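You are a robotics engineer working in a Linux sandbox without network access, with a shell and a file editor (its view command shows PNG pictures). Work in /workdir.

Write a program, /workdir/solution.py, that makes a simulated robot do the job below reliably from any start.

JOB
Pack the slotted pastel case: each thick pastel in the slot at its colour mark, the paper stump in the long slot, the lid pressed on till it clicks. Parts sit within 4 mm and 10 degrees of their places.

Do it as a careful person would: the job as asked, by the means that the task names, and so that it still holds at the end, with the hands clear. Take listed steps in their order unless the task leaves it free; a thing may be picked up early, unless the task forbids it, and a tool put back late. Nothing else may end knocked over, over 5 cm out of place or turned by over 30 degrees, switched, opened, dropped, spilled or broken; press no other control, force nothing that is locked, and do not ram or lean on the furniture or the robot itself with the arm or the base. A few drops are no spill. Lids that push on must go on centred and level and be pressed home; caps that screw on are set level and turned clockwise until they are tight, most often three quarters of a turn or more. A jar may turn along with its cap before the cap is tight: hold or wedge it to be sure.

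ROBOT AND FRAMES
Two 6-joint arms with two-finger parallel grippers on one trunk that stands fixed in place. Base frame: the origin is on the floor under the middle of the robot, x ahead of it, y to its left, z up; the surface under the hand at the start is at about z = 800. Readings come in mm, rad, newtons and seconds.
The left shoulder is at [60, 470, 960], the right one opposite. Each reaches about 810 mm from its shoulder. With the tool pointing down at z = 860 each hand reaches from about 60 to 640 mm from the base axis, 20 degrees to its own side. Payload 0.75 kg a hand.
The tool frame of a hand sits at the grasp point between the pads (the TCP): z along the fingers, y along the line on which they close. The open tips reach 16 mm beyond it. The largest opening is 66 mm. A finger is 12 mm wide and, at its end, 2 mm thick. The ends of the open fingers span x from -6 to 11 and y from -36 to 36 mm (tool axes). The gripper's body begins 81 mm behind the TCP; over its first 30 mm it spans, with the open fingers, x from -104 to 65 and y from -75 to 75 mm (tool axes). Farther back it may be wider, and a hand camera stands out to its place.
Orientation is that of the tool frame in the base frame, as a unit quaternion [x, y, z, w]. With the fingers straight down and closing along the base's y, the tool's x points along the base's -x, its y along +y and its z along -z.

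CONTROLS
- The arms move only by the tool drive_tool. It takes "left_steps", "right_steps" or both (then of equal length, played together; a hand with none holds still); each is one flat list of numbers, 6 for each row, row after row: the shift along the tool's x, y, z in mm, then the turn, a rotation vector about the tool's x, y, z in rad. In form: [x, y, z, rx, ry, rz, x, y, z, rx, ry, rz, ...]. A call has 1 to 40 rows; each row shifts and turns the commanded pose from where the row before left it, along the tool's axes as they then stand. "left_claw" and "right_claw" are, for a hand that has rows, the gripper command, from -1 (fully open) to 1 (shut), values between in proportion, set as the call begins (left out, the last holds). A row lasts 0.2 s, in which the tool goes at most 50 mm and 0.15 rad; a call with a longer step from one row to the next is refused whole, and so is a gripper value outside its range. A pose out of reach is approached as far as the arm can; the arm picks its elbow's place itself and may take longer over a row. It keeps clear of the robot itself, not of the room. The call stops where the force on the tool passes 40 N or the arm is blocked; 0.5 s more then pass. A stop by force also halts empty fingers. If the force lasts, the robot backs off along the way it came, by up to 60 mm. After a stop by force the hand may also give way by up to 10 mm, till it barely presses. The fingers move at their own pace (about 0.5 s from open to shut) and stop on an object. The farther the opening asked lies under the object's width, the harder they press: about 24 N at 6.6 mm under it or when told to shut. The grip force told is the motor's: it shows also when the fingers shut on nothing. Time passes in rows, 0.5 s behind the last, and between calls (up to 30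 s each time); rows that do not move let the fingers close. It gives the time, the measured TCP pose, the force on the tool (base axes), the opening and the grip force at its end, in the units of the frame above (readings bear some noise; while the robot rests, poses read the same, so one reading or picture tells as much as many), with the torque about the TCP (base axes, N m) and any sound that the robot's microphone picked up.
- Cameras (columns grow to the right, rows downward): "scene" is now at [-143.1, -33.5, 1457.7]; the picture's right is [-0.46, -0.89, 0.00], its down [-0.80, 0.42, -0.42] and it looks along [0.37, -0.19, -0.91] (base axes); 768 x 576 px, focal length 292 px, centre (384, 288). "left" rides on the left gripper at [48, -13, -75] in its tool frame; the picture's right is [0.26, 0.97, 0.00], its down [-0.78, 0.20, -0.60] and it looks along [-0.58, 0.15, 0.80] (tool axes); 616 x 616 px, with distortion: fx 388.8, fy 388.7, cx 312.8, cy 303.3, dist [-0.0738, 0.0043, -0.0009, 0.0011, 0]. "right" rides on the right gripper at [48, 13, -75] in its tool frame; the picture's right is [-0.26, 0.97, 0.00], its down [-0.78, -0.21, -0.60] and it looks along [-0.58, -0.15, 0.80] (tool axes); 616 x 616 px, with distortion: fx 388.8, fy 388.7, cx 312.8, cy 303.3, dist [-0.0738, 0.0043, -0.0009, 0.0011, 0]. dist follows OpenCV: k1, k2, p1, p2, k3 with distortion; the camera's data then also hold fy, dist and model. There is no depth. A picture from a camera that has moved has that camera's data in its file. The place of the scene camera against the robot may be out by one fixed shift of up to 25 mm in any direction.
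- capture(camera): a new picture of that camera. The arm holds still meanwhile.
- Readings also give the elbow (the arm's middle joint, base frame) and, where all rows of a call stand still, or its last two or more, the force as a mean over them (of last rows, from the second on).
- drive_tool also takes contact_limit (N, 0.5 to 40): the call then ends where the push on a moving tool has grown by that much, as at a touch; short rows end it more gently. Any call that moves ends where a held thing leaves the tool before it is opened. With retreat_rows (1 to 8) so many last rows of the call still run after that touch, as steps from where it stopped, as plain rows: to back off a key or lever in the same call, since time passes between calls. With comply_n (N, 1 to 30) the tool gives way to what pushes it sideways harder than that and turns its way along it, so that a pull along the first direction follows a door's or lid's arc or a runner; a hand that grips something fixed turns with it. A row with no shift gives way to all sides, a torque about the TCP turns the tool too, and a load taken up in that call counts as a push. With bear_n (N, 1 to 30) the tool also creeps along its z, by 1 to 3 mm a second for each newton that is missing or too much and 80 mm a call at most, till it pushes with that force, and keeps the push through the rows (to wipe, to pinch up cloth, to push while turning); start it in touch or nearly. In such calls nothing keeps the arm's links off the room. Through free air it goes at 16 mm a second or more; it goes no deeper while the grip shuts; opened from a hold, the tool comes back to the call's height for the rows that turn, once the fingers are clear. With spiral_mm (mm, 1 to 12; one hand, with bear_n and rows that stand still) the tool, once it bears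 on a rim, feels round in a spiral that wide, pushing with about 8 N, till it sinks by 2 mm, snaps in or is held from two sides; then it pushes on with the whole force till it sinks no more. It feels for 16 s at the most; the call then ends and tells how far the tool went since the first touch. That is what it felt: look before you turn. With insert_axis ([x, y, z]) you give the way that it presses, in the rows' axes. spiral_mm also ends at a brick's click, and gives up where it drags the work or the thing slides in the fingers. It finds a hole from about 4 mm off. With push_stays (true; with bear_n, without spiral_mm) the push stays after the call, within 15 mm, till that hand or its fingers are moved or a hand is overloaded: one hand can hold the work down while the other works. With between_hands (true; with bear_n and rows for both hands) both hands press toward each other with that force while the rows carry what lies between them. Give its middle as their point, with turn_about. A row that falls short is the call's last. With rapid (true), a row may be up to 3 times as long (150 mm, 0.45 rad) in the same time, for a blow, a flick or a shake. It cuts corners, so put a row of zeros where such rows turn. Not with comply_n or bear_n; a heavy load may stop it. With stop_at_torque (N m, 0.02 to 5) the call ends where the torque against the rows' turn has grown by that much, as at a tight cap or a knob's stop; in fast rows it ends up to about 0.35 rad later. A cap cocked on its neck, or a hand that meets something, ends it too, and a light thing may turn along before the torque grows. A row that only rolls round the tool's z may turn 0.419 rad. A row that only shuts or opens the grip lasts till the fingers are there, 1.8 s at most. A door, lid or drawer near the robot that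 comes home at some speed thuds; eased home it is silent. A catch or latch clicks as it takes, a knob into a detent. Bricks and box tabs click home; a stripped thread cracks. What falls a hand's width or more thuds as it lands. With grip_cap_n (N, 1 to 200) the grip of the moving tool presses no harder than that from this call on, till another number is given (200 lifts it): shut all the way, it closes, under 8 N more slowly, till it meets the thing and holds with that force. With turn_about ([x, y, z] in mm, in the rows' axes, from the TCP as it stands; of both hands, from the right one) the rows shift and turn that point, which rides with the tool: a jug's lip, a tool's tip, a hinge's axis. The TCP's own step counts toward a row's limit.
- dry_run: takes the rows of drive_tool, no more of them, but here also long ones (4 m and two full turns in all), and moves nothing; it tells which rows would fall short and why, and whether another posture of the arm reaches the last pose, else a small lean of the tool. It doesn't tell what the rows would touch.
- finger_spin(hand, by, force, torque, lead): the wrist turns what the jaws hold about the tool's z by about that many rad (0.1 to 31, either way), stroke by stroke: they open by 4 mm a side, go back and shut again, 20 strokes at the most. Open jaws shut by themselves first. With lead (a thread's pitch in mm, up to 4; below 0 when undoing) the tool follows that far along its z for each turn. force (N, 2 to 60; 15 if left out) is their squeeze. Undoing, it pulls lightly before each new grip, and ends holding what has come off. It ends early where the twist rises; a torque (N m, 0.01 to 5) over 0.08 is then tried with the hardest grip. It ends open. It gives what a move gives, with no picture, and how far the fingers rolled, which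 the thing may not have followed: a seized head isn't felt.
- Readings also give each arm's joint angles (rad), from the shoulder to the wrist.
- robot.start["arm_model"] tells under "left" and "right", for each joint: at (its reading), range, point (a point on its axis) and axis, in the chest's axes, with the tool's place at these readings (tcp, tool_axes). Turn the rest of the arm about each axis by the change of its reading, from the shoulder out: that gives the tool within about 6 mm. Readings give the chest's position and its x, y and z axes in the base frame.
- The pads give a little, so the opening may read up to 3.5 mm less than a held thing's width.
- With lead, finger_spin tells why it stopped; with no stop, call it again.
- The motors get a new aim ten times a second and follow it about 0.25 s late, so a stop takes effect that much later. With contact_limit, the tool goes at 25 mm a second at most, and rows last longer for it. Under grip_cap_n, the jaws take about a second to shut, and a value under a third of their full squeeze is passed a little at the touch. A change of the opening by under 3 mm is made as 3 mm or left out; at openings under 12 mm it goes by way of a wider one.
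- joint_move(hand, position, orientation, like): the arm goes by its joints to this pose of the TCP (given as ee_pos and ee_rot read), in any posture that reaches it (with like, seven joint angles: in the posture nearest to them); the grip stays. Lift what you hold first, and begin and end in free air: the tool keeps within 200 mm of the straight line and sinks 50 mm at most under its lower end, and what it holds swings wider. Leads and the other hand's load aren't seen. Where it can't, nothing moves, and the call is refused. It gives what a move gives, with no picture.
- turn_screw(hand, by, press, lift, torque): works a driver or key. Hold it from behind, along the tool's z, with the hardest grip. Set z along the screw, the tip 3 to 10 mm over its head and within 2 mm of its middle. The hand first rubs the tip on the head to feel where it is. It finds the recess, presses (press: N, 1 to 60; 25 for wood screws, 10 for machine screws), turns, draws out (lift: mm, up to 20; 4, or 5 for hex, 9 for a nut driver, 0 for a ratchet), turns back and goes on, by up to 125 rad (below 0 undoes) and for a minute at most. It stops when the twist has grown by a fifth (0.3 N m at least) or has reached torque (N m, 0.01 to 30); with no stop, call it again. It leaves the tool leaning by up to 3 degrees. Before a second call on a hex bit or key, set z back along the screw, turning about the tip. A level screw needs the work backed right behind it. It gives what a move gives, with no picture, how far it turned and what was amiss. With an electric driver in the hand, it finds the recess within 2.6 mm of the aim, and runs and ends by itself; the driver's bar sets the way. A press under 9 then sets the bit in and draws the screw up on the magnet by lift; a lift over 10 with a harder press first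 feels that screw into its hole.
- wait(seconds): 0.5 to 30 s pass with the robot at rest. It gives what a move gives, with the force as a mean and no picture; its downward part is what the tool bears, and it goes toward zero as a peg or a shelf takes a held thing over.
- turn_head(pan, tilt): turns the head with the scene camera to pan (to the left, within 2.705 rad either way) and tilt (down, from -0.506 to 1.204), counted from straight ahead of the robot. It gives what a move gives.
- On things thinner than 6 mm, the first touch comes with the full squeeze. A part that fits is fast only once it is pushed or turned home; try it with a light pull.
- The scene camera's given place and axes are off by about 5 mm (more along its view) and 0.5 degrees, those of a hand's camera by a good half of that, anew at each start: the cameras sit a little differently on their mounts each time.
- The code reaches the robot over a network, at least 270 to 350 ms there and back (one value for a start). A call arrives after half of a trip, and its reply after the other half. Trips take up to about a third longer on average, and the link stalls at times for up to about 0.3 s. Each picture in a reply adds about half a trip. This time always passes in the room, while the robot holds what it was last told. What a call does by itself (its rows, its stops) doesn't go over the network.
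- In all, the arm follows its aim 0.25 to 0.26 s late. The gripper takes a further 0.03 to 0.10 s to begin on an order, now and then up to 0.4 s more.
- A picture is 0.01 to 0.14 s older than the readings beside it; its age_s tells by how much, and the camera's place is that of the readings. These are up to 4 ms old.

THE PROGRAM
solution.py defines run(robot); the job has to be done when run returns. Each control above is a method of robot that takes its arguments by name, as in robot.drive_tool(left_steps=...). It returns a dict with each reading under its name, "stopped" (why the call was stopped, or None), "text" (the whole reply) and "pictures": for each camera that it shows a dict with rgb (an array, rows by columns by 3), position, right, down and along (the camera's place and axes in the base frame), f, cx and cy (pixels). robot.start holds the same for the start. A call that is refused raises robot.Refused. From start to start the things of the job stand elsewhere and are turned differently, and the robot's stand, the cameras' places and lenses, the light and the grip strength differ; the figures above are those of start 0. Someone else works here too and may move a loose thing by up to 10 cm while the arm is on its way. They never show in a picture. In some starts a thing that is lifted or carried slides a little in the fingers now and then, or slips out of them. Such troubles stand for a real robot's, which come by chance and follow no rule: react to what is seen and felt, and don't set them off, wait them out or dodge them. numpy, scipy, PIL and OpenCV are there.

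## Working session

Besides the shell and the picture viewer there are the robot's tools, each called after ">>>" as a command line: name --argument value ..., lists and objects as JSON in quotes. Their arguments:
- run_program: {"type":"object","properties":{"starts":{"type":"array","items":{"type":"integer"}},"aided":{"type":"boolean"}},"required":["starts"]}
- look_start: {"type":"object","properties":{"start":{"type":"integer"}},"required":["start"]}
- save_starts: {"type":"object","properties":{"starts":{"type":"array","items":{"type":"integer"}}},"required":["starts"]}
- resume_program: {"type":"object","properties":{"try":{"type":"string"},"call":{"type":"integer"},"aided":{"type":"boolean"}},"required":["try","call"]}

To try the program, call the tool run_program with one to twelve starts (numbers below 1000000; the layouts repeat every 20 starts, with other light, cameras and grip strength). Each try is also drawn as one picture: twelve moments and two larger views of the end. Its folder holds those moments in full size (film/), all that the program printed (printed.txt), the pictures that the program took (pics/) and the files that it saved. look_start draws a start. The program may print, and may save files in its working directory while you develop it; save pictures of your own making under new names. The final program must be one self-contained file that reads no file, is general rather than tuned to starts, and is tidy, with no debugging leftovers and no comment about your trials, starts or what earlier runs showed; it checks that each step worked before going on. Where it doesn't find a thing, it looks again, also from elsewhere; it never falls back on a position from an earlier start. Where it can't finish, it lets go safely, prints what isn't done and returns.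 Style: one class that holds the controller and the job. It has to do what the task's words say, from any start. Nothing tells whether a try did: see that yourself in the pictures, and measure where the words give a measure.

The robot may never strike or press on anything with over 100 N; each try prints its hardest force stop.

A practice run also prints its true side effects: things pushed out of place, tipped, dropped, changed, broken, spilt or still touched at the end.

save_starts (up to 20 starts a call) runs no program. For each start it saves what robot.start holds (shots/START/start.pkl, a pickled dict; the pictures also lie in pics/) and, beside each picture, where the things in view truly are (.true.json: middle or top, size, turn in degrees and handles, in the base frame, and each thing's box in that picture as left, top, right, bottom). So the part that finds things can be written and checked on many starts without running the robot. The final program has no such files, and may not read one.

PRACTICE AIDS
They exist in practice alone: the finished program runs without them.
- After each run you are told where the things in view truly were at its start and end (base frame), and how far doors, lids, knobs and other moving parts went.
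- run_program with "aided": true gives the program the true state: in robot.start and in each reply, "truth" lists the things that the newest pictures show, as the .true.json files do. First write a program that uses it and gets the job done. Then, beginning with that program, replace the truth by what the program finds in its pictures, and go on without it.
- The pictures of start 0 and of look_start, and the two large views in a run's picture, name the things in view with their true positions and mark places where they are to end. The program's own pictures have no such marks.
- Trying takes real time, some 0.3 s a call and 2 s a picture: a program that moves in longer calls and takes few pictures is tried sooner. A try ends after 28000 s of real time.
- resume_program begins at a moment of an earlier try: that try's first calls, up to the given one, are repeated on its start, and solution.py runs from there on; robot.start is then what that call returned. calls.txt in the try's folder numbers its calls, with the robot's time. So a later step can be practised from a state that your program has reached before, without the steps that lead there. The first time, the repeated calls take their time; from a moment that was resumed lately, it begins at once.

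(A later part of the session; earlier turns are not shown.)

```bash
cd /workdir && cat src/e_job.py src/y_dev.py src/z_run.py src/z_exp.py; cat rp.py; cat t61.py t51.py
```

```text
    # ------------------------------------------------------------ the lid

    def lid_place(self, name, lift=0.0, shift=0.0):
        """The lid's frame, with x toward the left, where it lies free or on the case, or off from there."""
        frame = self.frame(name)
        return facing_left(frame) @ pose(np.eye(3), [shift, 0, lift + LID_SEAT_Z * (name == "case")])

    def lid_grip(self, *places):
        """The most upright grip on the handle with which the arm reaches the lid in all these frames."""
        for pitch in np.radians((0, 10, 20, 28, 35, 42)):
            grip = make_grip(0, pitch, 7)
            tools = [shifted(tool_on_lid(grip, lid), lift * Z) for lid in places for lift in (-5, 40)]
            if max(self.stretch(LID_HAND, tool) for tool in tools) < MAX_STRETCH - 8:
                return grip
        raise Setback("the lid or the case is out of reach")

    def take_lid(self):
        """Look at the case and the lid as the hand will stand to them, and take the lid."""
        hand = LID_HAND
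        self.confirm(hand, "lid")
        grip = self.lid_grip(self.lid_place("lid"), self.lid_place("case"))
        for name, back in (("case", 110), ("lid", 110), ("lid", 35), ("lid", 25)):
            self.travel(hand, backed(tool_on_lid(grip, self.lid_place(name)), back), opening=FULL_OPENING)
            if name not in self.look(hand, name).fits and back != 25:
                raise Setback(f"the {name} is not where it was")
        self.lift_lid(grip, self.lid_place("lid"))

    def lift_lid(self, grip, lid):
        """Shut the fingers on the handle of the lid that lies in this frame, and raise it clear of the case."""
        hand, tool = LID_HAND, tool_on_lid(grip, lid)
        self.reach(hand, tool, opening=34)
        self.set_fingers(hand, 0, grip_cap_n=200)
        if not self.holding(hand):
            raise Setback("the fingers missed the lid's handle")
        local = invert(self.tool(hand)) @ lid
        self.arms[hand].grip = SimpleNamespace(centre=apply(local, LID_GRIP_Z * Z) * [1, 0, 1],
                                               axis=unit(local[:3, 0] * [1, 0, 1]))
        self.move(hand, shifted(tool, (LID_SEAT_Z + LID_LIFT) * Z), speed=10)
        self.measure_lid()

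    def fetch_lid(self):
        """Find a lid that has slipped; if it has come down on the case, lay it back in its place."""
        hand = LID_HAND
        for pitch, yaw in ((-0.2, 0.0), (-0.1, 0.4), (-0.35, -0.4)):
            self.travel(hand, self.viewpoint(hand, self.fallen_lid, 300, pitch, yaw), height=100, opening=FULL_OPENING)
            lid = fit_fallen_lid(self.look(hand), self.fallen_lid)
            if lid is not None:
                break
        else:
            self.fallen_lid = None
            raise Setback("the lid that slipped was not found")
        if lid[2, 3] < self.table + 5:
            self.state[STATE["lid"]] = *lid[:2, 3], heading(lid[:, 0])
        else:
            grip = self.lid_grip(lid, self.lid_place("lid"))
            self.travel(hand, backed(tool_on_lid(grip, lid), 40), height=100)
            self.lift_lid(grip, lid)
            self.set_down(hand)
        self.fallen_lid = None

    def held_lid(self):
        """The lid's frame within the tool's."""
        grip = self.arms[LID_HAND].grip
        axes = FINGERS_DOWN @ frame_along(FINGERS_DOWN @ grip.axis)
        return pose(axes, grip.centre - LID_GRIP_Z * axes[:, 2])

    def measure_lid(self):
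        """See how the lid sits in the fingers."""
        hand = LID_HAND
        if not self.holding(hand):
            raise Setback("the lid slipped out of the fingers")
        rods, self.rods = self.rods, []
        view, self.rods = self.look(hand), rods
        lid = fit_held_lid(view, self.mount(hand), self.held_lid())
        if lid is None:
            raise Setback("the lid does not show as it should in the fingers")
        self.arms[hand].grip = SimpleNamespace(centre=apply(lid, LID_GRIP_Z * Z), axis=lid[:3, 0])

    def case_under_lid(self):
        """Whether the free hand's camera finds the case under the lid that is held over it."""
        hand, target = OTHER[LID_HAND], self.lid_place("case", 2, 70)[:3, 3]
        corners = list(product((-CASE_HALF[0], CASE_HALF[0]), (-CASE_HALF[1], CASE_HALF[1]), (0, LID_Z)))
        for pitch, roll in ((0.3, -0.65), (0.45, -0.4)):
            self.travel(hand, self.viewpoint(hand, target, 270, pitch, 0, roll, ahead=-0.3), opening=FULL_OPENING)
            view = self.look(hand)
            hide(view, apply(invert(view.camera) @ self.tool(LID_HAND) @ self.held_lid(), corners))
            fit = self.fit_thing(view, "case")
            if fit.good and fit.corner:
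                return True
        return False

    def lid_over(self, *place):
        return tool_on_lid(self.arms[LID_HAND].grip, self.lid_place(*place))

    def press_lid(self, shift):
        """Lower the lid level on the case and push it down, harder and harder, till it is heard to click."""
        hand, arm = LID_HAND, self.arms[LID_HAND]
        self.heard = ""
        self.move(hand, self.lid_over("case", -2, shift), speed=3)
        for _ in range(14):
            if "snap" in self.heard or self.drive(hand, [shifted(arm.command, -1.5 * row * Z) for row in (1, 2, 3, 3, 3)]):
                break
        return "snap" in self.heard

    def close_lid(self):
        """Put the lid on; where it does not click, lift it and try a little farther along the case."""
        hand = LID_HAND
        self.take_lid()
        for shift in (0.0, 1.5, -1.5):
            self.move(hand, self.lid_over("case", LID_LIFT), speed=18)
            self.measure_lid()
            self.settle(hand, self.lid_over("case", LID_LIFT), within=1.5)
            if not self.case_under_lid():
                raise Setback("the case is not under the lid")
            self.move(hand, self.lid_over("case", 9, shift), speed=4)
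            self.measure_lid()
            self.settle(hand, self.lid_over("case", 9, shift), within=0.5)
            if self.press_lid(shift):
                self.lid_closed, self.arms[hand].grip = True, None
                self.move(hand, self.tool(hand))
                return self.let_go(hand, 40)
        raise Setback("the lid did not click")

    # ------------------------------------------------------------ the job

    def pack_rods(self):
        """Take each loose rod to its slot, the stump last; one that blocks a slot makes way first."""
        while len(self.packed()) < len(self.rods):
            loose = sorted((rod for rod in self.rods if not rod.packed),
                           key=lambda rod: (rod.support != "case", NAMES.index(rod.name)))
            ready = [rod for rod in loose if self.vacant(SLOTS[rod.name], rod)]
            if ready:
                self.transfer(ready[0], SLOTS[ready[0].name])
            elif self.free_grooves(loose[0]):
                self.transfer(loose[0], self.free_grooves(loose[0])[0])
            else:
                raise Setback(f"there is no room to put the {loose[0].name} rod aside")

    def set_down(self, hand):
        """Lay down what a hand holds: the lid where it came from, a rod in a groove or slot within reach."""
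        arm = self.arms[hand]
        if arm.load is None:
            self.travel(hand, self.lid_over("lid", 10), height=LID_GRIP_Z + LID_SEAT_Z + LID_LIFT, speed=15)
            self.move(hand, self.lid_over("lid", 0.5), speed=4)
            return self.let_go(hand, 40)
        own = [SLOTS[arm.load.name]] if self.vacant(SLOTS[arm.load.name], arm.load) else []
        for place in own + self.free_grooves(arm.load):
            if self.placing(hand, arm.load, arm.grip, place):
                return self.put(hand, place)
        self.lower_and_open(hand)

    def lower_and_open(self, hand):
        tool = self.tool(hand)
        below = apply(tool, self.arms[hand].grip.centre)
        height = self.heights(below[None], self.arms[hand].load, 25)[0] + (12 if self.arms[hand].load else LID_GRIP_Z)
        self.move(hand, shifted(tool, (height - below[2]) * Z), speed=8)
        self.let_go(hand, 30)

    def recover(self):
        """After a setback: draw the empty hands back, lay down what is still held, and clear the view."""
        for hand in sorted(HANDS, key=lambda hand: self.arms[hand].grip is not None and self.holding(hand)):
            arm = self.arms[hand]
            try:
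                if arm.grip and self.holding(hand):
                    self.move(hand, shifted(self.tool(hand), 15 * Z), speed=8)
                    self.set_down(hand)
            except Setback as trouble:
                print(f"While laying down what was held, {trouble}.")
            try:
                if arm.grip and not arm.load and not self.holding(hand):
                    self.fallen_lid = np.r_[self.tool(hand)[:2, 3], self.table + LID_Z]
                elif arm.grip and self.holding(hand):
                    self.lower_and_open(hand)
                if self.tool(hand)[2, 3] < self.table + 120:
                    self.let_go(hand, max(26, self.opening(hand)))
                arm.grip = arm.load = None
                self.park(hand)
            except Setback as trouble:
                print(f"While drawing back, {trouble}.")

    def attempt(self, number):
        if not np.isfinite(self.far_limit):
            self.prepare()
        if self.fallen_lid is not None:
            self.fetch_lid()
        self.take_stock(yaw=(0.0, 0.35, -0.35)[number % 3])
        if len(self.packed()) < len(self.rods):
            self.pack_rods()
            self.inspect()
        if len(self.packed()) < len(NAMES):
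            raise Setback("not all rods are in their slots")
        self.close_lid()

    def do_job(self):
        for number in range(ATTEMPTS):
            try:
                if not self.lid_closed:
                    self.attempt(number)
                for hand in HANDS:
                    self.park(hand)
                break
            except Setback as trouble:
                print(f"Setback: {trouble}.")
                self.recover()
        missing = [name for name in NAMES if name not in self.packed()]
        print("The case is packed and shut." if self.lid_closed else
              f"Not done: the lid is not on; not in their slots: {', '.join(missing) or 'none'}.")

# ======== development only
import pickle, time, traceback
np.set_printoptions(suppress=True, linewidth=200, precision=1)
def plain(r): return {k:v for k,v in vars(r).items()}
class Dev(PastelPacker):
    def __init__(s, robot):
        s.log=[]; s.events=[]; s.tag=None; s.settles=[]; s.npic=0; s.ncall=0; s.truth={}; s.t0=time.process_time()
        cap=robot.capture; drv=robot.drive_tool
        class R:
            start=robot.start; Refused=robot.Refused
            def capture(_, camera):
                r=cap(camera=camera); s.npic+=1; s.note_truth(r); return r
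            def drive_tool(_, **k):
                r=drv(**k); s.note_truth(r); s.ncall+=1
                if r['stopped']: print('!!',s.npic,r['stopped'][:110])
                if r.get('heard'): s.ev('heard',r['heard'])
                return r
            def __getattr__(_, n): return getattr(robot,n)
        s.note_truth(robot.start)
        super().__init__(R())
    def ev(s,*a): s.events.append(f"[{s.npic} t{s.reading['clock']:.0f}] "+' '.join(str(x) for x in a))
    def note_truth(s,r):
        for t in r.get('truth',[]): s.truth[t['name']]=t
    def look(s,hand,*names):
        import sys
        stack=[]; f=sys._getframe(1)
        while f and f.f_code.co_name!='run': stack.append(f.f_code.co_name); f=f.f_back
        kind=[k for k in ('examine','check_slot','survey','inspect','confirm','locate','aim_at','aim_at_held','measure_grip','measure_lid','case_under_lid','take_lid','fetch_lid','shift_by_ends','transfer') if k in stack]
        kind=[k for k in stack if k in kind][:1]; tag=({'aim_at':'aim','aim_at_held':'pass','measure_grip':'grip','transfer':'seat'}.get(kind[0],kind[0]),) if kind else None
        if tag and tag[0] in('aim','pass','grip','seat'): tag+=(s.now,)
        v=super().look(hand,*names); v.n=s.npic
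        s.log.append(dict(n=s.npic,hand=hand,camera=v.camera,tool=v.tool,joints=v.joints,opening=v.opening,state=s.state.copy(),spread=s.spread.copy(),truth=dict(s.truth),clock=s.reading['clock'],names=names,fits=list(v.fits),grips={h:s.arms[h].grip and plain(s.arms[h].grip) for h in HANDS},rods=[plain(r) for r in s.rods],tag=tag,tools={h:s.tool(h) for h in HANDS},widths={h:s.opening(h) for h in HANDS}))
        return v
    def accept(s,view,name,fit):
        old=s.state[STATE[name]].copy(); super().accept(view,name,fit); d=(s.state[STATE[name]]-old)*[1,1,57.3]
        if s.far_limit<1e9 and abs(d).max()>2: s.ev('moved',name,d,fit.count,fit.shown)
    def transfer(s,rod,place): s.now=rod.name; s.ev('transfer',rod.name,place[0]); super().transfer(rod,place)
    def examine(s,rod):
        a=(rod.name,rod.centre,round(likeness_as(rod,rod.name),2)); super().examine(rod); s.ev('examine',*a,'->',round(likeness_as(rod,a[0]),2),round(merit(rod,a[0]),1),(rod.marks*100).round(),None if rod.tone is None else (rod.tone*100).round())
    def take_stock(s,yaw):
        super().take_stock(yaw); s.ev('stock',len(s.rods),[(r.name,round(float(r.likeness),2),round(float(colour_misfit(r.tone,r.name)),1)) for r in s.rods if not r.packed and (r.likeness<.42 or colour_misfit(r.tone,r.name)>2.5)],len(s.packed()))
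    def close_views(s,hand,point): s.cv=point; return super().close_views(hand,point)
    def set_fingers(s,hand,opening,**k):
        super().set_fingers(hand,opening,**k)
        if (opening==0 and not s.holding(hand)) or (opening>0 and abs(s.opening(hand)-opening)>3): s.ev('fingers',hand,opening,s.opening(hand))
    def shift_by_ends(s,rod): s.ev('by ends',rod.name); super().shift_by_ends(rod)
    def plan(s,rod,place):
        a,b=super().plan(rod,place); s.events[-1]+=f' {a.hand[0]}{b.hand[0]} lift {a.lift:.1f} {b.lift:.1f} pitch {np.degrees(a.pitch):.0f} {np.degrees(b.pitch):.0f}'; return a,b
    def check_slot(s,hand,views,name,expected):
        n=s.npic; r=super().check_slot(hand,views,name,expected)
        if s.npic>n: s.ev('slot doubt',name,s.last_over,r)
        return r
    def aim_at(s,hand,rod):
        d=super().aim_at(hand,rod)
        if d is None or d>3: s.ev('aim',rod.name,d and round(d))
        return d
    def measure_grip(s,hand,*names):
        g=s.arms[hand].grip; v=super().measure_grip(hand,*names); h=s.arms[hand].grip; d=h.centre-g.centre; t=np.degrees(np.cross(g.axis,h.axis)[1])
        if abs(d).max()>3 or abs(t)>6: s.ev('slid',hand,d,round(t))
        return v
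    def measure_lid(s):
        g=s.arms['right'].grip; super().measure_lid(); h=s.arms['right'].grip; s.ev('lid',h.centre-g.centre,np.degrees(np.cross(g.axis,h.axis)))
    def press_lid(s,shift):
        z=lambda: apply(s.tool('right'),s.arms['right'].grip.centre)-apply(s.lid_place('case'),LID_GRIP_Z*Z)
        a=z(); r=super().press_lid(shift); s.ev('press',shift,a,z(),s.reading['right_wrist_force']); return r
    def overhang(s,views,name):
        r=super().overhang(views,name); s.last_over=getattr(s,'last_over',[])[-1:]+[None if r is None else round(float(r),1)]; return r
    def recover(s): s.ev('recover',s.opening('left'),s.opening('right')); super().recover()
    def save(s):
        pickle.dump((s.log,{k:v for k,v in s.robot.start.items() if k!='pictures'},s.settles),open('log.pkl','wb')); open('events.txt','w').write('\n'.join(s.events)+'\n')
        print('cpu',round(time.process_time()-s.t0),'pics',s.npic,'clock',round(s.reading['clock']))
def run(robot):
    p=Dev(robot)
    try: p.do_job()
    except Exception: print(traceback.format_exc()[-500:])
    p.save()
CASES={0: (388.0, -211.0), 1: (431.0, -140.0), 2: (338.0, -163.0), 3: (491.0, -133.0), 4: (462.0, -161.0), 5: (356.0, -194.0), 6: (365.0, -163.0), 7: (443.0, -49.0), 8: (327.0, -83.0), 9: (534.0, -107.0), 10: (435.0, -138.0), 11: (488.0, -161.0), 12: (402.0, -106.0), 13: (438.0, -205.0), 14: (487.0, -195.0), 15: (368.0, -94.0), 16: (534.0, -44.0), 17: (372.0, -154.0), 18: (469.0, -210.0), 19: (474.0, -155.0)}
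class LidDrop(Dev):
    def do_job(s):
        s.prepare(); s.park('left')
        for f in (.25,.45,.7,.9,1.):
            try:
                s.take_lid(); a,b=s.lid_over('lid',39),s.lid_over('case',LID_LIFT)
                s.move('right',advanced(a,f*pose_error(b,a)),speed=18); s.set_fingers('right',30); s.measure_lid()
            except Setback as e: s.ev(f,e); s.recover()
            s.look('right'); s.ev(s.truth['pastel case lid'])
            for k in range(2):
                try:
                    if s.fallen_lid is not None: s.fetch_lid(); s.look('right'); s.ev('fetched',s.truth['pastel case lid'],s.state[STATE['lid']])
                except Setback as e: s.ev(e); s.recover()
        s.close_lid()
    def lift_lid(s,grip,lid): s.ev('lift',untwist(lid)*[1,1,1,57,57,57]); super().lift_lid(grip,lid)
class RodDrop(Dev):
    def carry(s,hand,goal):
        nm=s.arms[hand].load.name; s.cnt=getattr(s,'cnt',{}); k=s.cnt[nm]=s.cnt.get(nm,0)+1
        if nm in s.drops and s.drops[nm][0]==k:
            a=s.tool(hand); g=advanced(a,s.drops[nm][1]*pose_error(goal,a)); g[2,3]=max(g[2,3],s.table+50)
            s.travel(hand,g,height=CARRY_HEIGHT,speed=22); s.set_fingers(hand,24); s.ev('dropped',nm); s.dropped=nm; s.follow(hand)
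        super().carry(hand,goal)
    def take_stock(s,yaw):
        super().take_stock(yaw)
        if getattr(s,'dropped',None): s.ev([t for k,t in s.truth.items() if 'thick '+s.dropped in k or s.dropped==STUMP and 'thick paper' in k],[r.centre for r in s.rods if r.name==s.dropped])
def run(robot):
    x=[t for t in robot.start['truth'] if 'slotted' in t['name']][0]['centre']; key=min(CASES,key=lambda k:np.hypot(CASES[k][0]-x[0],CASES[k][1]-x[1]))
    if key in(3,7): p=LidDrop(robot)
    elif key in(1,13): p=RodDrop(robot); p.drops={1:dict(grey=(1,.5),black=(2,.8),yellow=(2,.6),red=(2,.9),stump=(2,.75)),13:dict(white=(2,.8),blue=(1,.9),cream=(1,.3),brown=(2,.55),stump=(1,.6))}[key]
    else: p=Dev(robot)
    try: p.do_job()
    except Exception: print(traceback.format_exc()[-500:])
    p.save()
import pickle,json,glob,os,sys,cv2,numpy as np
import solution as S
from solution import *
from mont import mont
def loadpic(f):
    d=json.load(open(f[:-4]+'.json')); d=d.get('camera',d) if isinstance(d.get('camera'),dict) else d
    d['rgb']=cv2.imread(f)[...,::-1].copy(); return d
class Run:
    def __init__(s,name,new=True):
        s.dir=name if os.path.isdir(name) else sorted(glob.glob(f'runs/{name}*'))[-1]
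        s.log,st=pickle.load(open(s.dir+('/log2.pkl' if new and os.path.exists(s.dir+'/log2.pkl') else '/log.pkl'),'rb'))[:2]
        st['pictures']={c:loadpic(f) for c in('left','right','scene') for f in glob.glob(f'{s.dir}/pics/000_{c}.png')}
        s.files=[f for f in sorted(glob.glob(s.dir+'/pics/*.png'),key=lambda f:int(os.path.basename(f).split('_')[0])) if not os.path.basename(f).startswith('000')]
        s.p=PastelPacker(SimpleNamespace(start=st)); s.e={e['n']:e for e in s.log}
    def file(s,n): return s.files[n-1]
    def view(s,n,before=False):
        e=s.e[n]; p=s.p
        src=e
        if before:
            i=s.log.index(e) if False else [k for k,x in enumerate(s.log) if x is e][0]
            src=s.log[i-1] if i else None
        if src: p.state,p.spread=src['state'].copy(),src['spread'].copy()
        v=make_view(loadpic(s.file(n)),None,e['hand']); v.joints=e['joints']; v.opening=e['opening']; v.fits={}; v.n=n
        p.hide_hand(v); p.place_camera(v); v.free=v.clear.copy(); v.near_free=cv2.dilate(v.clear,np.ones((25,25)))
        if not before: v.camera,v.tool=e['camera'],e['tool']
        return v
def canvas(v,k=1):
    im=v.picture['rgb'][...,::-1].copy()
    return cv2.resize(im,None,fx=k,fy=k,interpolation=cv2.INTER_CUBIC) if k!=1 else im
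def dots(im,px,col=(0,255,0),k=1):
    for q in px: cv2.circle(im,tuple(np.round((np.clip(q,-999,9999)+.5)*k-.5).astype(int).tolist()),1,col,-1)
def draw_model(im,v,frame,edges,col=(0,255,0),k=1):
    cam=invert(frame)@v.camera
    dots(im,project(v.picture,apply(invert(cam),edges(cam[:3,3]).points)),col,k)
def truth_of(e,name):
    key={'case':'slotted','lid':'lid','stump':'thick paper','board':'board'}.get(name,'thick '+name)
    l=[t for k,t in e['truth'].items() if key in k]; return l[0] if l else None
def link(e,ref):
    b=truth_of(e,ref); x,y,yw=e['state'][STATE[ref]]; yaw=np.radians(b['yaw'])
    if np.cos(yaw-yw)<0: yaw+=np.pi
    return pose(turn(yw*Z),[x,y,e['state'][33]])@invert(pose(turn(yaw*Z),[*b['centre'][:2],800]))
def true_rod2(e,name,ref):
    M=link(e,ref); t=truth_of(e,name); a=np.radians(t['yaw'])
    return apply(M,t['centre']),M[:3,:3]@[np.cos(a),np.sin(a),0]
NAMES=MARKS[1]+MARKS[-1]+(STUMP,)
def half_of(n): return STUMP_HALF if n==STUMP else PASTEL_HALF
def draw_rod(im,v,cam,c,a,half,col=(0,255,0),k=1):
    P,_=rod_outline(cam[:3,3],c[None],a[None],half); dots(im,project(v.picture,apply(invert(cam),P.reshape(-1,3))),col,k)
np.set_printoptions(precision=1,suppress=True,linewidth=200)
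class Replay(PastelPacker):
    """Runs the filter again over the pictures of a try."""
    def __init__(s,name,last=999):
        s.r=r=Run(name,False); s.k=0; s.last=last; s.out=[]
        def capture(camera):
            s.k+=1; return {'pictures':{camera:loadpic(r.file(s.k))}}
        super().__init__(SimpleNamespace(start=r.p.robot.start,capture=capture))
    def travel(s,*a,**k): pass
    def park(s,*a): pass
    def joints(s,hand,read=None): return s.r.e[s.k]['joints']
    def opening(s,hand): e=s.r.e[s.k]; return e['opening'] if hand==e['hand'] else 16
    def tool(s,hand): return s.r.e[s.k]['tools'][hand]
    def look(s,hand,*names):
        assert s.r.e[s.k+1]['hand']==hand
        s.rods=[SimpleNamespace(**dict(x,support=None)) for x in s.r.e[s.k+1]['rods']]
        before=s.state.copy(); v=super().look(hand,*names); e=v.e=s.r.e[s.k]; v.n=s.k
        v.state=s.state.copy(); v.before=before
        v.jump={}
        for n in v.fits:
            def tip(st,tool): x,y,yaw=st[STATE[n]]; return turn(yaw*Z)@apply(invert(pose(turn(yaw*Z),[x,y,st[33]])),apply(tool,TIP))
            v.jump[n]=tip(s.state,v.tool)-tip(before,s.forward(hand,v.joints+before[STATE[hand]][:6]))
        s.out.append(v if e['tag'] in(('survey',),('inspect',)) else SimpleNamespace(**{k:x for k,x in vars(v).items() if k not in('rgb','channels','tones','clear','free','near_free','picture')})); return v
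    def play(s,stop=None):
        done=set()
        for e in s.r.log:
            if e['n']>s.last: break
            s.k=e['n']-1; h=e['hand']
            if e['tag'] or e['names']: s.look(h,*e['names'])
            elif h not in done:
                if s.fit_fingers(s.look(h)): done.add(h)
            else:
                name='board' if h=='left' else 'lid' if abs(e['state'][30])>1 else 'case'
                if name in done: continue
                s.state[STATE[name]]=e['state'][STATE[name]]; v=s.look(h); fit=s.search(v,name)
                if fit and fit.sides>=3: s.accept(v,name,fit); done.add(name)
        if len(done)<5: print('not found',done)
        return s
def recache(name):
    """Writes log2.pkl: the log with cameras and states from the present filter."""
    s=Replay(name).play(); by={v.n:v for v in s.out}; log=[]
    for e in s.r.log:
        if e['n'] in by: v=by[e['n']]; log.append(dict(e,camera=v.camera,tool=v.tool,state=v.state,fits=list(v.fits)))
    st={k:v for k,v in s.robot.start.items() if k!='pictures'}
    pickle.dump((log,st),open(s.r.dir+'/log2.pkl','wb'))
def true_pitch(t):
    """|pitch| of a rod in degrees from its box."""
    L,W,H=t['size']; L,W,H=(46.6,16.6,16.2) if L<60 else (128,16.2,16.2)
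    if 'foot_top_z' not in t: return 0.
    h=np.ptp(t['foot_top_z']); ct=np.cos(np.radians(t.get('tilt',0))); ps=np.radians(np.arange(0,40,.25))
    ps=ps[np.cos(ps)>=abs(ct)-1e-9]; cr=np.clip(abs(ct)/np.cos(ps),0,1)
    hs=L*np.sin(ps)+(W*np.sqrt(1-cr**2)+H*cr)*np.cos(ps)
    return float(np.degrees(ps[np.argmin(abs(hs-h))]))
from rp import *
import sys
r=Run(sys.argv[1]); a,b=map(int,sys.argv[2:4])
for e in r.log:
    if a<=e['n']<=b:
        t=truth_of(e,'case'); h=e['hand']; rod=e['tag'] and len(e['tag'])>1 and truth_of(e,e['tag'][1])
        print(e['n'],h[0],e['tag'] and e['tag'][0],e['fits'],'case',e['state'][24:27]*[1,1,57.3],t['centre'][:2],t['yaw'],'tab %.1f'%e['state'][33],'off',e['state'][STATE[h]][:6]*57.3,'tool',e['tool'][:3,3],rod and rod['centre'])
from rp import *
import sys
for name in sys.argv[1:]:
    try: r=Run(name)
    except Exception as e: print(name,'--'); continue
    es=[e for e in r.log if e['truth'] and len([x for x in e['rods'] if x.get('packed')])>=12 or (e['truth'] and e['tag'] and e['tag'][0]=='inspect')]
    if not es: print(name,'no truth'); continue
    e=es[-1]; b=truth_of(e,'case'); yaw=np.radians(b['yaw'])
    if np.cos(yaw-e['state'][26])<0: yaw+=np.pi
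    M=invert(pose(turn(yaw*Z),[*b['centre'][:2],800]))
    print(name,' '.join(f"{n[:2]}{(apply(M,truth_of(e,n)['centre'])-SLOTS[n][1])[1]:+.1f}/{truth_of(e,n)['centre'][2]-817:.0f}" for n in NAMES))
    print('   ',truth_of(e,STUMP))
```

```bash
cd /workdir && ls runs | tail -15; python3 t61.py 013_start141 1 45; cat runs/013_start141*/events.txt | head -40; cat runs/013_start141*/printed.txt
```

```text
012_start131
012_start132
012_start134
012_start137
013_start141
013_start143
013_start147
013_start148
013_start149
013_start150
013_start153
013_start155
013_start156
013_start158
013_start159
2 r None [] case [0. 0. 0.] [431.0, -140.0] -84.0 tab 800.0 off [0. 0. 0. 0. 0. 0.] tool [ 407.3 -449.4  913.7] None
4 r locate [] case [ 414. -140.  -84.] [431.0, -140.0] -84.0 tab 800.0 off [0. 0. 0. 0. 0. 0.] tool [ 397.8 -127.5 1011. ] False
5 r None ['case'] case [ 427.5 -144.4  -83.6] [431.0, -140.0] -84.0 tab 797.8 off [-0.9 -0.8  0.2  2.4  1.3  0.8] tool [ 367.7 -104.9  931.7] None
6 r None ['case'] case [ 430.1 -142.3  -83.2] [431.0, -140.0] -84.0 tab 795.2 off [-1.2 -0.2 -0.4  2.5  1.4  0.1] tool [ 438.9 -175.2  935.3] None
7 r None ['case'] case [ 432.4 -137.6  -83.5] [431.0, -140.0] -84.0 tab 794.0 off [-1.2  0.  -0.5  2.5  1.4  0.6] tool [ 394.8 -209.   889.7] None
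9 r locate [] case [ 432.4 -137.6  -83.5] [431.0, -140.0] -84.0 tab 794.0 off [-1.2  0.  -0.5  2.5  1.4  0.6] tool [ 405.2 -533.3 1001.5] False
11 l None [] case [ 432.  -137.4  -83.4] [431.0, -140.0] -84.0 tab 793.8 off [0. 0. 0. 0. 0. 0.] tool [397.  162.  906.7] None
13 l locate [] case [ 432.  -137.4  -83.4] [431.0, -140.0] -84.0 tab 793.8 off [0. 0. 0. 0. 0. 0.] tool [381.5 161.9 988.2] False
14 l None ['board'] case [ 432.  -137.4  -83.4] [431.0, -140.0] -84.0 tab 793.9 off [-0.4  0.5  0.1  1.8 -0.5  1. ] tool [355.7 142.8 915.1] None
15 l None ['board'] case [ 432.  -137.4  -83.4] [431.0, -140.0] -84.0 tab 793.9 off [-0.4  0.6 -0.   1.8 -0.5  0.7] tool [417.3 201.7 917.8] None
16 l None ['case'] case [ 433.8 -141.6  -83.3] [431.0, -140.0] -84.0 tab 793.9 off [-0.9  0.6 -0.   1.7 -0.5  0.3] tool [397.7 -61.5 913. ] None
17 l None ['case'] case [ 434.  -141.8  -83.3] [431.0, -140.0] -84.0 tab 793.8 off [-0.9  0.7 -0.1  1.7 -0.4  0.3] tool [408.  -78.5 874.9] None
18 l confirm ['board'] case [ 434.  -141.8  -83.3] [431.0, -140.0] -84.0 tab 793.7 off [-0.9  0.7 -0.1  1.7 -0.4  0.3] tool [391.7 163.9 956.8] False
19 l survey ['board', 'case'] case [ 433.9 -141.6  -83.3] [431.0, -140.0] -84.0 tab 794.0 off [-0.9  0.6 -0.   1.7 -0.4  0.4] tool [327.8  72.8 965.8] False
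20 l survey ['board', 'case'] case [ 433.7 -141.2  -83.3] [431.0, -140.0] -84.0 tab 794.0 off [-0.9  0.5  0.1  1.7 -0.4  0.4] tool [425.3  77.9 965.7] False
21 l survey ['board', 'case'] case [ 433.7 -141.   -83.3] [431.0, -140.0] -84.0 tab 794.0 off [-0.9  0.5  0.2  1.7 -0.4  0.4] tool [484.8  97.2 954.8] False
22 l survey ['board'] case [ 433.6 -140.9  -83.3] [431.0, -140.0] -84.0 tab 794.1 off [-0.9  0.5  0.2  1.7 -0.4  0.4] tool [514.7 251.5 966.6] False
23 l survey ['board'] case [ 433.6 -140.9  -83.3] [431.0, -140.0] -84.0 tab 794.2 off [-0.9  0.4  0.2  1.7 -0.4  0.4] tool [429.3 251.6 964.4] False
24 l survey ['board'] case [ 433.5 -140.8  -83.3] [431.0, -140.0] -84.0 tab 794.2 off [-0.9  0.4  0.3  1.7 -0.5  0.4] tool [328.8 252.1 966.6] False
25 l examine ['board', 'case'] case [ 433.1 -140.2  -83.3] [431.0, -140.0] -84.0 tab 794.6 off [-0.9  0.2  0.4  1.6 -0.5  0.4] tool [417.2  44.5 881.6] False
26 l examine ['board', 'case'] case [ 433.  -140.1  -83.4] [431.0, -140.0] -84.0 tab 794.6 off [-0.9  0.2  0.4  1.7 -0.5  0.4] tool [439.5  61.5 881.6] False
27 l examine ['board', 'case'] case [ 432.9 -139.9  -83.3] [431.0, -140.0] -84.0 tab 794.8 off [-0.8  0.2  0.4  1.6 -0.4  0.4] tool [429.7  90.4 872.2] False
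28 l aim ['board'] case [ 432.9 -139.9  -83.3] [431.0, -140.0] -84.0 tab 794.9 off [-0.8  0.2  0.4  1.6 -0.4  0.4] tool [459.7 169.2 860.3] [443.0, 173.0, 814.0]
29 l aim [] case [ 432.9 -139.9  -83.3] [431.0, -140.0] -84.0 tab 794.9 off [-0.8  0.2  0.4  1.6 -0.4  0.4] tool [458.4 170.7 846. ] [443.0, 173.0, 814.0]
30 l grip [] case [ 432.9 -139.9  -83.3] [431.0, -140.0] -84.0 tab 794.9 off [-0.8  0.2  0.4  1.6 -0.4  0.4] tool [456.6 171.6 855.4] [440.0, 174.0, 844.0]
31 l grip ['case'] case [ 432.9 -139.9  -83.4] [431.0, -140.0] -84.0 tab 795.0 off [-0.8  0.3  0.3  1.6 -0.4  0.4] tool [436.8  12.7 879.8] [418.0, 0.0, 879.0]
32 r pass ['board', 'case'] case [ 435.  -138.5  -83.2] [431.0, -140.0] -84.0 tab 794.8 off [-1.6 -0.2 -0.1  2.5  1.4  0.2] tool [407.3 -46.7 906.9] [417.0, 0.0, 878.0]
33 r pass ['board', 'case'] case [ 435.  -138.5  -83.2] [431.0, -140.0] -84.0 tab 794.8 off [-1.6 -0.2 -0.1  2.5  1.4  0.2] tool [411.1 -25.7 892.9] [417.0, 0.0, 877.0]
34 r grip [] case [ 435.  -138.5  -83.2] [431.0, -140.0] -84.0 tab 794.8 off [-1.6 -0.2 -0.1  2.5  1.4  0.2] tool [451.  -26.8 856.3] [456.0, -23.0, 851.0]
35 r confirm ['case'] case [ 430.7 -145.9  -83.7] [431.0, -140.0] -84.0 tab 794.6 off [-1.5 -0.3  0.   2.5  1.3  0.2] tool [ 412.1 -123.5  971.1] False
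36 r grip ['case'] case [ 435.1 -145.7  -83.8] [431.0, -140.0] -84.0 tab 794.5 off [-1.5 -0.2 -0.1  2.5  1.3  0.2] tool [448.5 -32.9 856.2] [454.0, -29.0, 852.0]
37 r grip ['case'] case [ 435.1 -145.7  -83.8] [431.0, -140.0] -84.0 tab 794.5 off [-1.5 -0.2 -0.1  2.5  1.3  0.2] tool [454.3 -33.6 842.2] [460.0, -30.0, 838.0]
38 r seat ['case'] case [ 429.2 -148.2  -82.4] [425.0, -143.0] -82.0 tab 794.5 off [-1.5 -0.1 -0.1  2.5  1.3  0.2] tool [444.8 -36.  873.1] [409.0, 18.0, 808.0]
39 r check_slot ['board', 'case'] case [ 427.7 -145.6  -82.2] [425.0, -143.0] -82.0 tab 794.0 off [-1.4 -0.1 -0.1  2.6  1.1  0.1] tool [453.1 -68.8 888.8] False
40 r check_slot ['board', 'case'] case [ 427.2 -145.3  -82.2] [425.0, -143.0] -82.0 tab 793.9 off [-1.4 -0.1 -0.1  2.6  1.   0. ] tool [449.7 -46.6 898. ] False
41 r check_slot ['board', 'case'] case [ 427.7 -144.6  -82.2] [425.0, -143.0] -82.0 tab 793.7 off [-1.3  0.  -0.2  2.7  0.9 -0.1] tool [425.9 -26.4 893.5] False
42 r confirm ['case'] case [ 426.7 -144.3  -82.3] [425.0, -143.0] -82.0 tab 793.6 off [-1.3  0.1 -0.3  2.7  0.9 -0. ] tool [ 406.8 -128.6  971.3] False
43 r inspect ['case'] case [ 426.8 -144.2  -82.2] [425.0, -143.0] -82.0 tab 793.6 off [-1.3  0.1 -0.3  2.6  0.9 -0. ] tool [ 405.1 -210.4  926.7] False
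44 r inspect ['case'] case [ 426.6 -144.4  -82.2] [425.0, -143.0] -82.0 tab 793.6 off [-1.3  0.1 -0.2  2.7  0.9  0. ] tool [ 474.5 -212.   929. ] False
45 r inspect ['board', 'case'] case [ 426.7 -143.9  -82.2] [425.0, -143.0] -82.0 tab 793.6 off [-1.2  0.1 -0.2  2.7  0.9  0. ] tool [460.8 -82.6 927.1] False
[27 t108] examine black [426.9  56.7 808.6] 0.36 -> 0.36 4.2 [44. 42. 50. 51.] [-63.  -4. -21. -41.]
[27 t108] stock 13 [] 0
[27 t108] transfer white case lr lift 2.5 6.1 pitch 0 10
[29 t129] fingers left 21 26.2
[32 t152] moved board [2.1 2.8 0.4] 27 29
[32 t152] moved case [-2.2 -1.3 -0.2] 59 59
[35 t177] moved case [-4.3 -7.4 -0.5] 158 161
[36 t180] moved case [ 4.4  0.2 -0.1] 57 57
[37 t202] fingers right 24 13.9
[37 t206] fingers right 24 13.9
[37 t210] fingers right 24 14.1
[38 t214] moved case [-5.9 -2.4  1.4] 77 77
[41 t223] slot doubt white [None, None] False
[41 t223] recover 29.6 65.9
[56 t303] examine black [427.   59.8 807.4] 0.34 -> 0.36 4.2 [41. 47. 51. 51.] [-63.  -4. -21. -42.]
[56 t303] stock 13 [('stump', 0.52, 2.6)] 0
[56 t303] transfer white case rr lift 1.1 6.1 pitch 10 10
[65 t371] slot doubt white [2.6, -1.7] True
[65 t371] transfer grey case lr lift 2.5 5.2 pitch 0 0
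[68 t405] dropped grey
[68 t405] recover 24.3 65.9
[83 t478] examine black [424.4  58.5 808.4] 0.36 -> 0.36 4.1 [35. 52. 53. 52.] [-61.  -4. -20. -40.]
[83 t478] stock 13 [] 1
[83 t478] [{'name': 'thick grey pastel', 'centre': [438.0, 115.0, 816.0], 'size': [47.0, 18.0, 16.0], 'yaw': -9.0, 'tilt': 145, 'foot_top_z': [804.0, 827.0]}] [array([436.7, 114.3, 808.2])]
[83 t478] transfer grey case lr lift 10.8 5.2 pitch 0 0
[83 t478] by ends grey
[84 t490] fingers left 0 45.0 lr lift 2.5 5.2 pitch 0 0
[94 t585] transfer teal case lr lift 2.5 5.2 pitch 0 0
[103 t664] transfer blue case lr lift 2.5 5.2 pitch 0 0
[112 t740] transfer purple case lr lift 2.5 5.2 pitch 0 0
[121 t810] transfer black case lr lift 2.5 5.2 pitch 0 0
[127 t868] dropped black
[127 t868] recover 29.6 24.3
[142 t944] examine black [255.7  66.4 803.6] 0.29 -> 0.19 -0.4 [23. 33. 12.  8.] [-105.    9.  -11.  -88.]
[145 t954] examine black [469.4  25.3 802. ] 0.25 -> 0.25 1.2 [31. 22. 50. 13.] [-143.   10.   -3. -124.]
[155 t1009] examine black [ 448.7 -163.6  819.6] 0.35 -> 0.36 5.2 [40. 42. 46. 36.] [-101.    5.   -7.  -77.]
[155 t1009] stock 13 [('stump', 0.49, 3.1), ('black', 0.41, 0.4)] 5
[155 t1009] [{'name': 'thick black pastel', 'centre': [450.0, -164.0, 824.0], 'size': [47.0, 18.0, 16.0], 'yaw': 8.0, 'tilt': 178, 'foot_top_z': [815.0, 833.0]}] [array([ 448.6, -163.8,  820.3])]
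[155 t1009] transfer black case rr lift 0.0 6.9 pitch 20 20
[156 t1013] aim black 6
Setback: the white rod does not seem to lie in its slot.
Setback: the grey rod slipped out of the left hand.
Setback: the black rod slipped out of the right hand.
Setback: the right hand missed the black rod.
Setback: the left hand missed the black rod.
Setback: the right hand missed the black rod.
Setback: the right hand missed the black rod.
Setback: the orange rod is not where it was.
Setback: the right hand missed the brown rod.
Setback: the right hand missed the orange rod.
Not done: the lid is not on; not in their slots: cream, yellow, pink, orange, red, brown, stump.
cpu 796 pics 676 clock 3381
```

```bash
cd /workdir && python3 t51.py 013_start148 013_start149 013_start150 013_start153 013_start155 013_start156 013_start158 013_start159 | grep -v "^  "; python3 t61.py 013_start149 1 45; cat runs/013_start149*/events.txt | head -20
```

```text
013_start148 wh+1.5/0 gr+3.3/0 te-2.1/0 bl+0.7/0 pu-1.6/0 bl-1.7/0 cr-1.0/0 ye+1.8/0 pi+3.6/0 or+0.3/0 re+2.0/1 br+0.7/1 st+2.3/0
013_start149 wh+0.2/1 gr+0.0/0 te-1.0/0 bl+0.7/0 pu-0.5/0 bl+1.6/1 cr+0.5/0 ye+1.4/0 pi-0.5/1 or-2.7/0 re+2.3/1 br+3.0/1 st+0.6/0
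013_start150 wh-0.0/0 gr-3.8/0 te+1.3/0 bl+0.6/0 pu+2.3/0 bl+2.7/0 cr+2.1/0 ye+2.5/0 pi-2.7/0 or-2.0/0 re-0.5/1 br-1.5/1 st+1.0/0
013_start153 wh+2.0/0 gr+1.0/0 te+0.8/0 bl-0.3/0 pu+1.5/0 bl+1.5/0 cr-2.5/0 ye+1.4/0 pi-2.7/0 or+2.1/0 re+1.0/0 br+0.0/1 st+0.7/0
013_start155 wh+1.1/0 gr+0.2/0 te-0.1/0 bl+2.9/0 pu-0.3/0 bl+2.4/0 cr-0.0/0 ye+3.9/0 pi+2.0/0 or+2.0/0 re-0.7/0 br+1.8/0 st+0.3/0
013_start156 wh+0.3/0 gr-80.4/0 te-0.6/0 bl-1.0/0 pu+0.7/0 bl-2.2/1 cr+82.1/0 ye+2.1/0 pi+1.3/0 or-1.1/0 re+0.8/0 br-3.8/1 st-0.0/0
013_start158 wh-0.5/0 gr-0.5/0 te-2.4/0 bl-0.3/0 pu-1.0/0 bl-1.0/0 cr-1.1/0 ye+1.0/0 pi-0.8/0 or-0.6/0 re+2.4/0 br+1.5/1 st+3.4/0
013_start159 wh-0.5/0 gr-2.5/0 te-0.1/0 bl+0.7/1 pu-0.0/0 bl+2.0/0 cr+4.8/0 ye-2.3/0 pi+0.1/0 or+1.3/0 re+0.3/0 br+1.5/1 st+0.3/0
2 r None [] case [0. 0. 0.] [534.0, -107.0] -93.0 tab 800.0 off [0. 0. 0. 0. 0. 0.] tool [ 260.4 -233.4  917.7] None
4 r locate [] case [ 526. -112.  -96.] [534.0, -107.0] -93.0 tab 800.0 off [0. 0. 0. 0. 0. 0.] tool [ 468.5 -130.4  996.1] False
5 r None ['case'] case [ 527.7 -108.8  -92.4] [534.0, -107.0] -93.0 tab 799.1 off [ 1.9  0.2  0.  -5.5  1.  -0.6] tool [464.7 -71.7 926.8] None
6 r None ['case'] case [ 527.4 -109.   -92.5] [534.0, -107.0] -93.0 tab 798.3 off [ 2.   0.   0.4 -5.5  0.6 -0.4] tool [ 508.6 -158.   924.1] None
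7 r None ['case'] case [ 527.4 -109.   -92.5] [534.0, -107.0] -93.0 tab 798.2 off [ 2.  -0.   0.5 -5.5  0.5 -0.5] tool [ 490.1 -172.4  885.1] None
9 r locate [] case [ 527.4 -109.   -92.5] [534.0, -107.0] -93.0 tab 798.2 off [ 2.  -0.   0.5 -5.5  0.5 -0.5] tool [ 511.4 -403.8 1002.3] False
11 l None [] case [ 528.  -109.9  -92.6] [534.0, -107.0] -93.0 tab 796.6 off [0. 0. 0. 0. 0. 0.] tool [491.4 211.7 910. ] None
13 l locate [] case [ 528.  -109.9  -92.6] [534.0, -107.0] -93.0 tab 796.6 off [0. 0. 0. 0. 0. 0.] tool [457.9 215.  996.4] False
14 l None ['board'] case [ 528.1 -109.9  -92.6] [534.0, -107.0] -93.0 tab 796.4 off [ 0.   0.   0.5 -0.3 -1.4 -1. ] tool [438.9 198.2 923.2] None
15 l None ['board'] case [ 528.1 -109.8  -92.6] [534.0, -107.0] -93.0 tab 796.3 off [-0.   0.1  0.4 -0.3 -1.5 -1.2] tool [503.7 263.8 929.1] None
16 l None ['case'] case [ 531.5 -111.6  -93.2] [534.0, -107.0] -93.0 tab 795.9 off [ 0.6  0.2  0.3 -0.4 -1.4 -1.6] tool [460.8 -32.7 911.7] None
17 l None ['case'] case [ 531.5 -111.6  -93.3] [534.0, -107.0] -93.0 tab 795.9 off [ 0.6  0.2  0.3 -0.4 -1.4 -1.7] tool [491.3 -39.9 877.4] None
18 l confirm ['board'] case [ 531.6 -111.5  -93.3] [534.0, -107.0] -93.0 tab 795.7 off [ 0.6  0.2  0.3 -0.5 -1.4 -1.7] tool [470.4 211.5 965.7] False
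19 l survey ['board'] case [ 531.6 -111.6  -93.2] [534.0, -107.0] -93.0 tab 795.7 off [ 0.7  0.2  0.3 -0.5 -1.4 -1.6] tool [407.3 122.  975.8] False
20 l survey ['board', 'case'] case [ 531.7 -111.3  -93.3] [534.0, -107.0] -93.0 tab 795.5 off [ 0.7  0.2  0.4 -0.4 -1.5 -1.8] tool [490.  137.9 970. ] False
21 l survey ['board', 'case'] case [ 531.7 -111.2  -93.3] [534.0, -107.0] -93.0 tab 795.4 off [ 0.7  0.2  0.4 -0.4 -1.5 -1.8] tool [544.5 152.8 957.3] False
22 l survey ['board'] case [ 531.7 -111.2  -93.3] [534.0, -107.0] -93.0 tab 795.4 off [ 0.7  0.2  0.4 -0.4 -1.5 -1.8] tool [569.8 307.9 971.9] False
23 l survey ['board'] case [ 531.7 -111.3  -93.3] [534.0, -107.0] -93.0 tab 795.4 off [ 0.7  0.2  0.4 -0.4 -1.5 -1.8] tool [508.7 301.1 970.2] False
24 l survey ['board'] case [ 531.7 -111.3  -93.3] [534.0, -107.0] -93.0 tab 795.4 off [ 0.7  0.2  0.4 -0.4 -1.5 -1.8] tool [406.2 302.1 973.3] False
25 l examine ['board'] case [ 531.6 -111.3  -93.3] [534.0, -107.0] -93.0 tab 795.5 off [ 0.7  0.2  0.4 -0.4 -1.5 -1.8] tool [495.7  91.6 887.4] False
26 l examine ['board', 'case'] case [ 531.6 -111.2  -93.4] [534.0, -107.0] -93.0 tab 795.5 off [ 0.7  0.2  0.4 -0.4 -1.5 -1.8] tool [515.2 119.7 885. ] False
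27 l examine ['board', 'case'] case [ 531.6 -111.2  -93.4] [534.0, -107.0] -93.0 tab 795.6 off [ 0.7  0.2  0.3 -0.4 -1.4 -1.8] tool [517.9 142.8 883.1] False
28 l aim [] case [ 531.6 -111.2  -93.4] [534.0, -107.0] -93.0 tab 795.6 off [ 0.7  0.2  0.3 -0.4 -1.4 -1.8] tool [547.8 224.8 860.8] [532.0, 231.0, 814.0]
29 l aim [] case [ 531.6 -111.2  -93.4] [534.0, -107.0] -93.0 tab 795.6 off [ 0.7  0.2  0.3 -0.4 -1.4 -1.8] tool [546.4 227.7 844.8] [532.0, 231.0, 814.0]
30 l grip [] case [ 531.6 -111.2  -93.4] [534.0, -107.0] -93.0 tab 795.6 off [ 0.7  0.2  0.3 -0.4 -1.4 -1.8] tool [546.8 227.8 854.5] [530.0, 233.0, 845.0]
31 l grip ['case'] case [ 531.5 -111.2  -93.3] [534.0, -107.0] -93.0 tab 795.6 off [ 0.7  0.2  0.3 -0.4 -1.4 -1.9] tool [432.1  15.6 896. ] [421.0, 3.0, 900.0]
32 r pass ['case'] case [ 529.5 -112.9  -93.5] [534.0, -107.0] -93.0 tab 795.6 off [ 1.5  0.3  0.3 -5.6  0.5 -0.1] tool [412.5 -45.6 939.9] [420.0, 3.0, 901.0]
33 r pass ['board', 'case'] case [ 529.4 -113.   -93.5] [534.0, -107.0] -93.0 tab 795.6 off [ 1.4  0.3  0.3 -5.6  0.5 -0.1] tool [411.7 -26.3 921. ] [420.0, 3.0, 901.0]
34 r grip ['case'] case [ 530.6 -112.2  -93.4] [534.0, -107.0] -93.0 tab 795.1 off [ 1.4  0.6  0.  -5.5  0.6 -0.2] tool [556.2  -7.7 858.8] [574.0, -1.0, 857.0]
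35 r grip ['case'] case [ 530.9 -112.   -93.4] [534.0, -107.0] -93.0 tab 795.1 off [ 1.4  0.6  0.  -5.5  0.6 -0.2] tool [557.8  -7.  846. ] [576.0, 0.0, 844.0]
36 r confirm ['case'] case [ 531.2 -112.3  -93.2] [534.0, -107.0] -93.0 tab 795.0 off [ 1.4  0.6  0.1 -5.5  0.6 -0.2] tool [ 478.3 -116.   962.2] False
37 r inspect ['case'] case [ 531.5 -112.3  -93.2] [534.0, -107.0] -93.0 tab 795.0 off [ 1.5  0.5  0.1 -5.5  0.6 -0.3] tool [ 502.5 -180.1  921.2] False
38 r inspect ['case'] case [ 531.6 -112.4  -93.1] [534.0, -107.0] -93.0 tab 795.0 off [ 1.5  0.5  0.1 -5.5  0.6 -0.3] tool [ 558.6 -193.3  925.5] False
39 r inspect ['board', 'case'] case [ 531.3 -112.1  -93.1] [534.0, -107.0] -93.0 tab 794.9 off [ 1.5  0.5  0.2 -5.5  0.5 -0.3] tool [536.4 -72.3 914.7] False
40 r inspect ['case'] case [ 531.  -112.1  -93.1] [534.0, -107.0] -93.0 tab 794.9 off [ 1.5  0.5  0.2 -5.5  0.5 -0.3] tool [480.9 -61.3 914.1] False
41 l confirm ['board'] case [ 531.4 -112.7  -93.2] [534.0, -107.0] -93.0 tab 795.1 off [ 0.7  0.3  0.2 -0.4 -1.4 -1.8] tool [467.1 216.1 968.7] False
42 l survey ['board', 'case'] case [ 531.5 -112.6  -93.3] [534.0, -107.0] -93.0 tab 795.1 off [ 0.7  0.3  0.2 -0.4 -1.4 -1.8] tool [410.4 117.5 973.1] False
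43 l survey ['board', 'case'] case [ 531.4 -112.3  -93.3] [534.0, -107.0] -93.0 tab 795.0 off [ 0.7  0.3  0.2 -0.4 -1.4 -1.8] tool [492.7 133.6 971.1] False
44 l survey ['board', 'case'] case [ 531.4 -112.2  -93.3] [534.0, -107.0] -93.0 tab 795.0 off [ 0.7  0.3  0.2 -0.4 -1.4 -1.8] tool [548.  148.8 959.6] False
45 l survey ['board'] case [ 531.4 -112.2  -93.3] [534.0, -107.0] -93.0 tab 795.0 off [ 0.7  0.3  0.2 -0.4 -1.4 -1.8] tool [574.4 305.4 970.3] False
[27 t104] examine black [522.4 111.9 811.3] 0.35 -> 0.36 4.3 [47. 45. 52. 52.] [-65.   0. -21. -38.]
[27 t104] stock 13 [] 0
[27 t104] transfer white case lr lift 2.5 10.7 pitch 0 28
[32 t134] moved case [-2.  -1.7 -0.1] 110 118
[33 t136] moved board [-1.3  4.2  0.5] 49 55
[35 t161] recover 29.7 15.5
[50 t248] examine black [522.7 109.9 809.9] 0.36 -> 0.36 4.3 [46. 45. 51. 49.] [-66.   0. -21. -39.]
[50 t248] stock 13 [] 2
[50 t248] transfer grey case lr lift 2.5 8.0 pitch 0 35
[59 t333] transfer teal case lr lift 2.5 7.5 pitch 0 28
[71 t431] slot doubt teal [2.5, -1.4] True
[71 t431] transfer blue case lr lift 0.0 6.9 pitch 0 20
[76 t472] moved board [-0.7  4.7  0.7] 57 63
[83 t519] slot doubt blue [0.6, -1.4] True
[83 t519] transfer purple case lr lift 2.5 6.1 pitch 0 10
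[95 t606] slot doubt purple [0.9, 0.1] True
[95 t606] transfer black case lr lift 3.4 6.1 pitch 10 10
[96 t614] moved board [ 0.1 -5.2 -0.1] 29 29
[97 t616] aim black None
[105 t674] slid right [ 4.6  0.1 -1. ] -2
```

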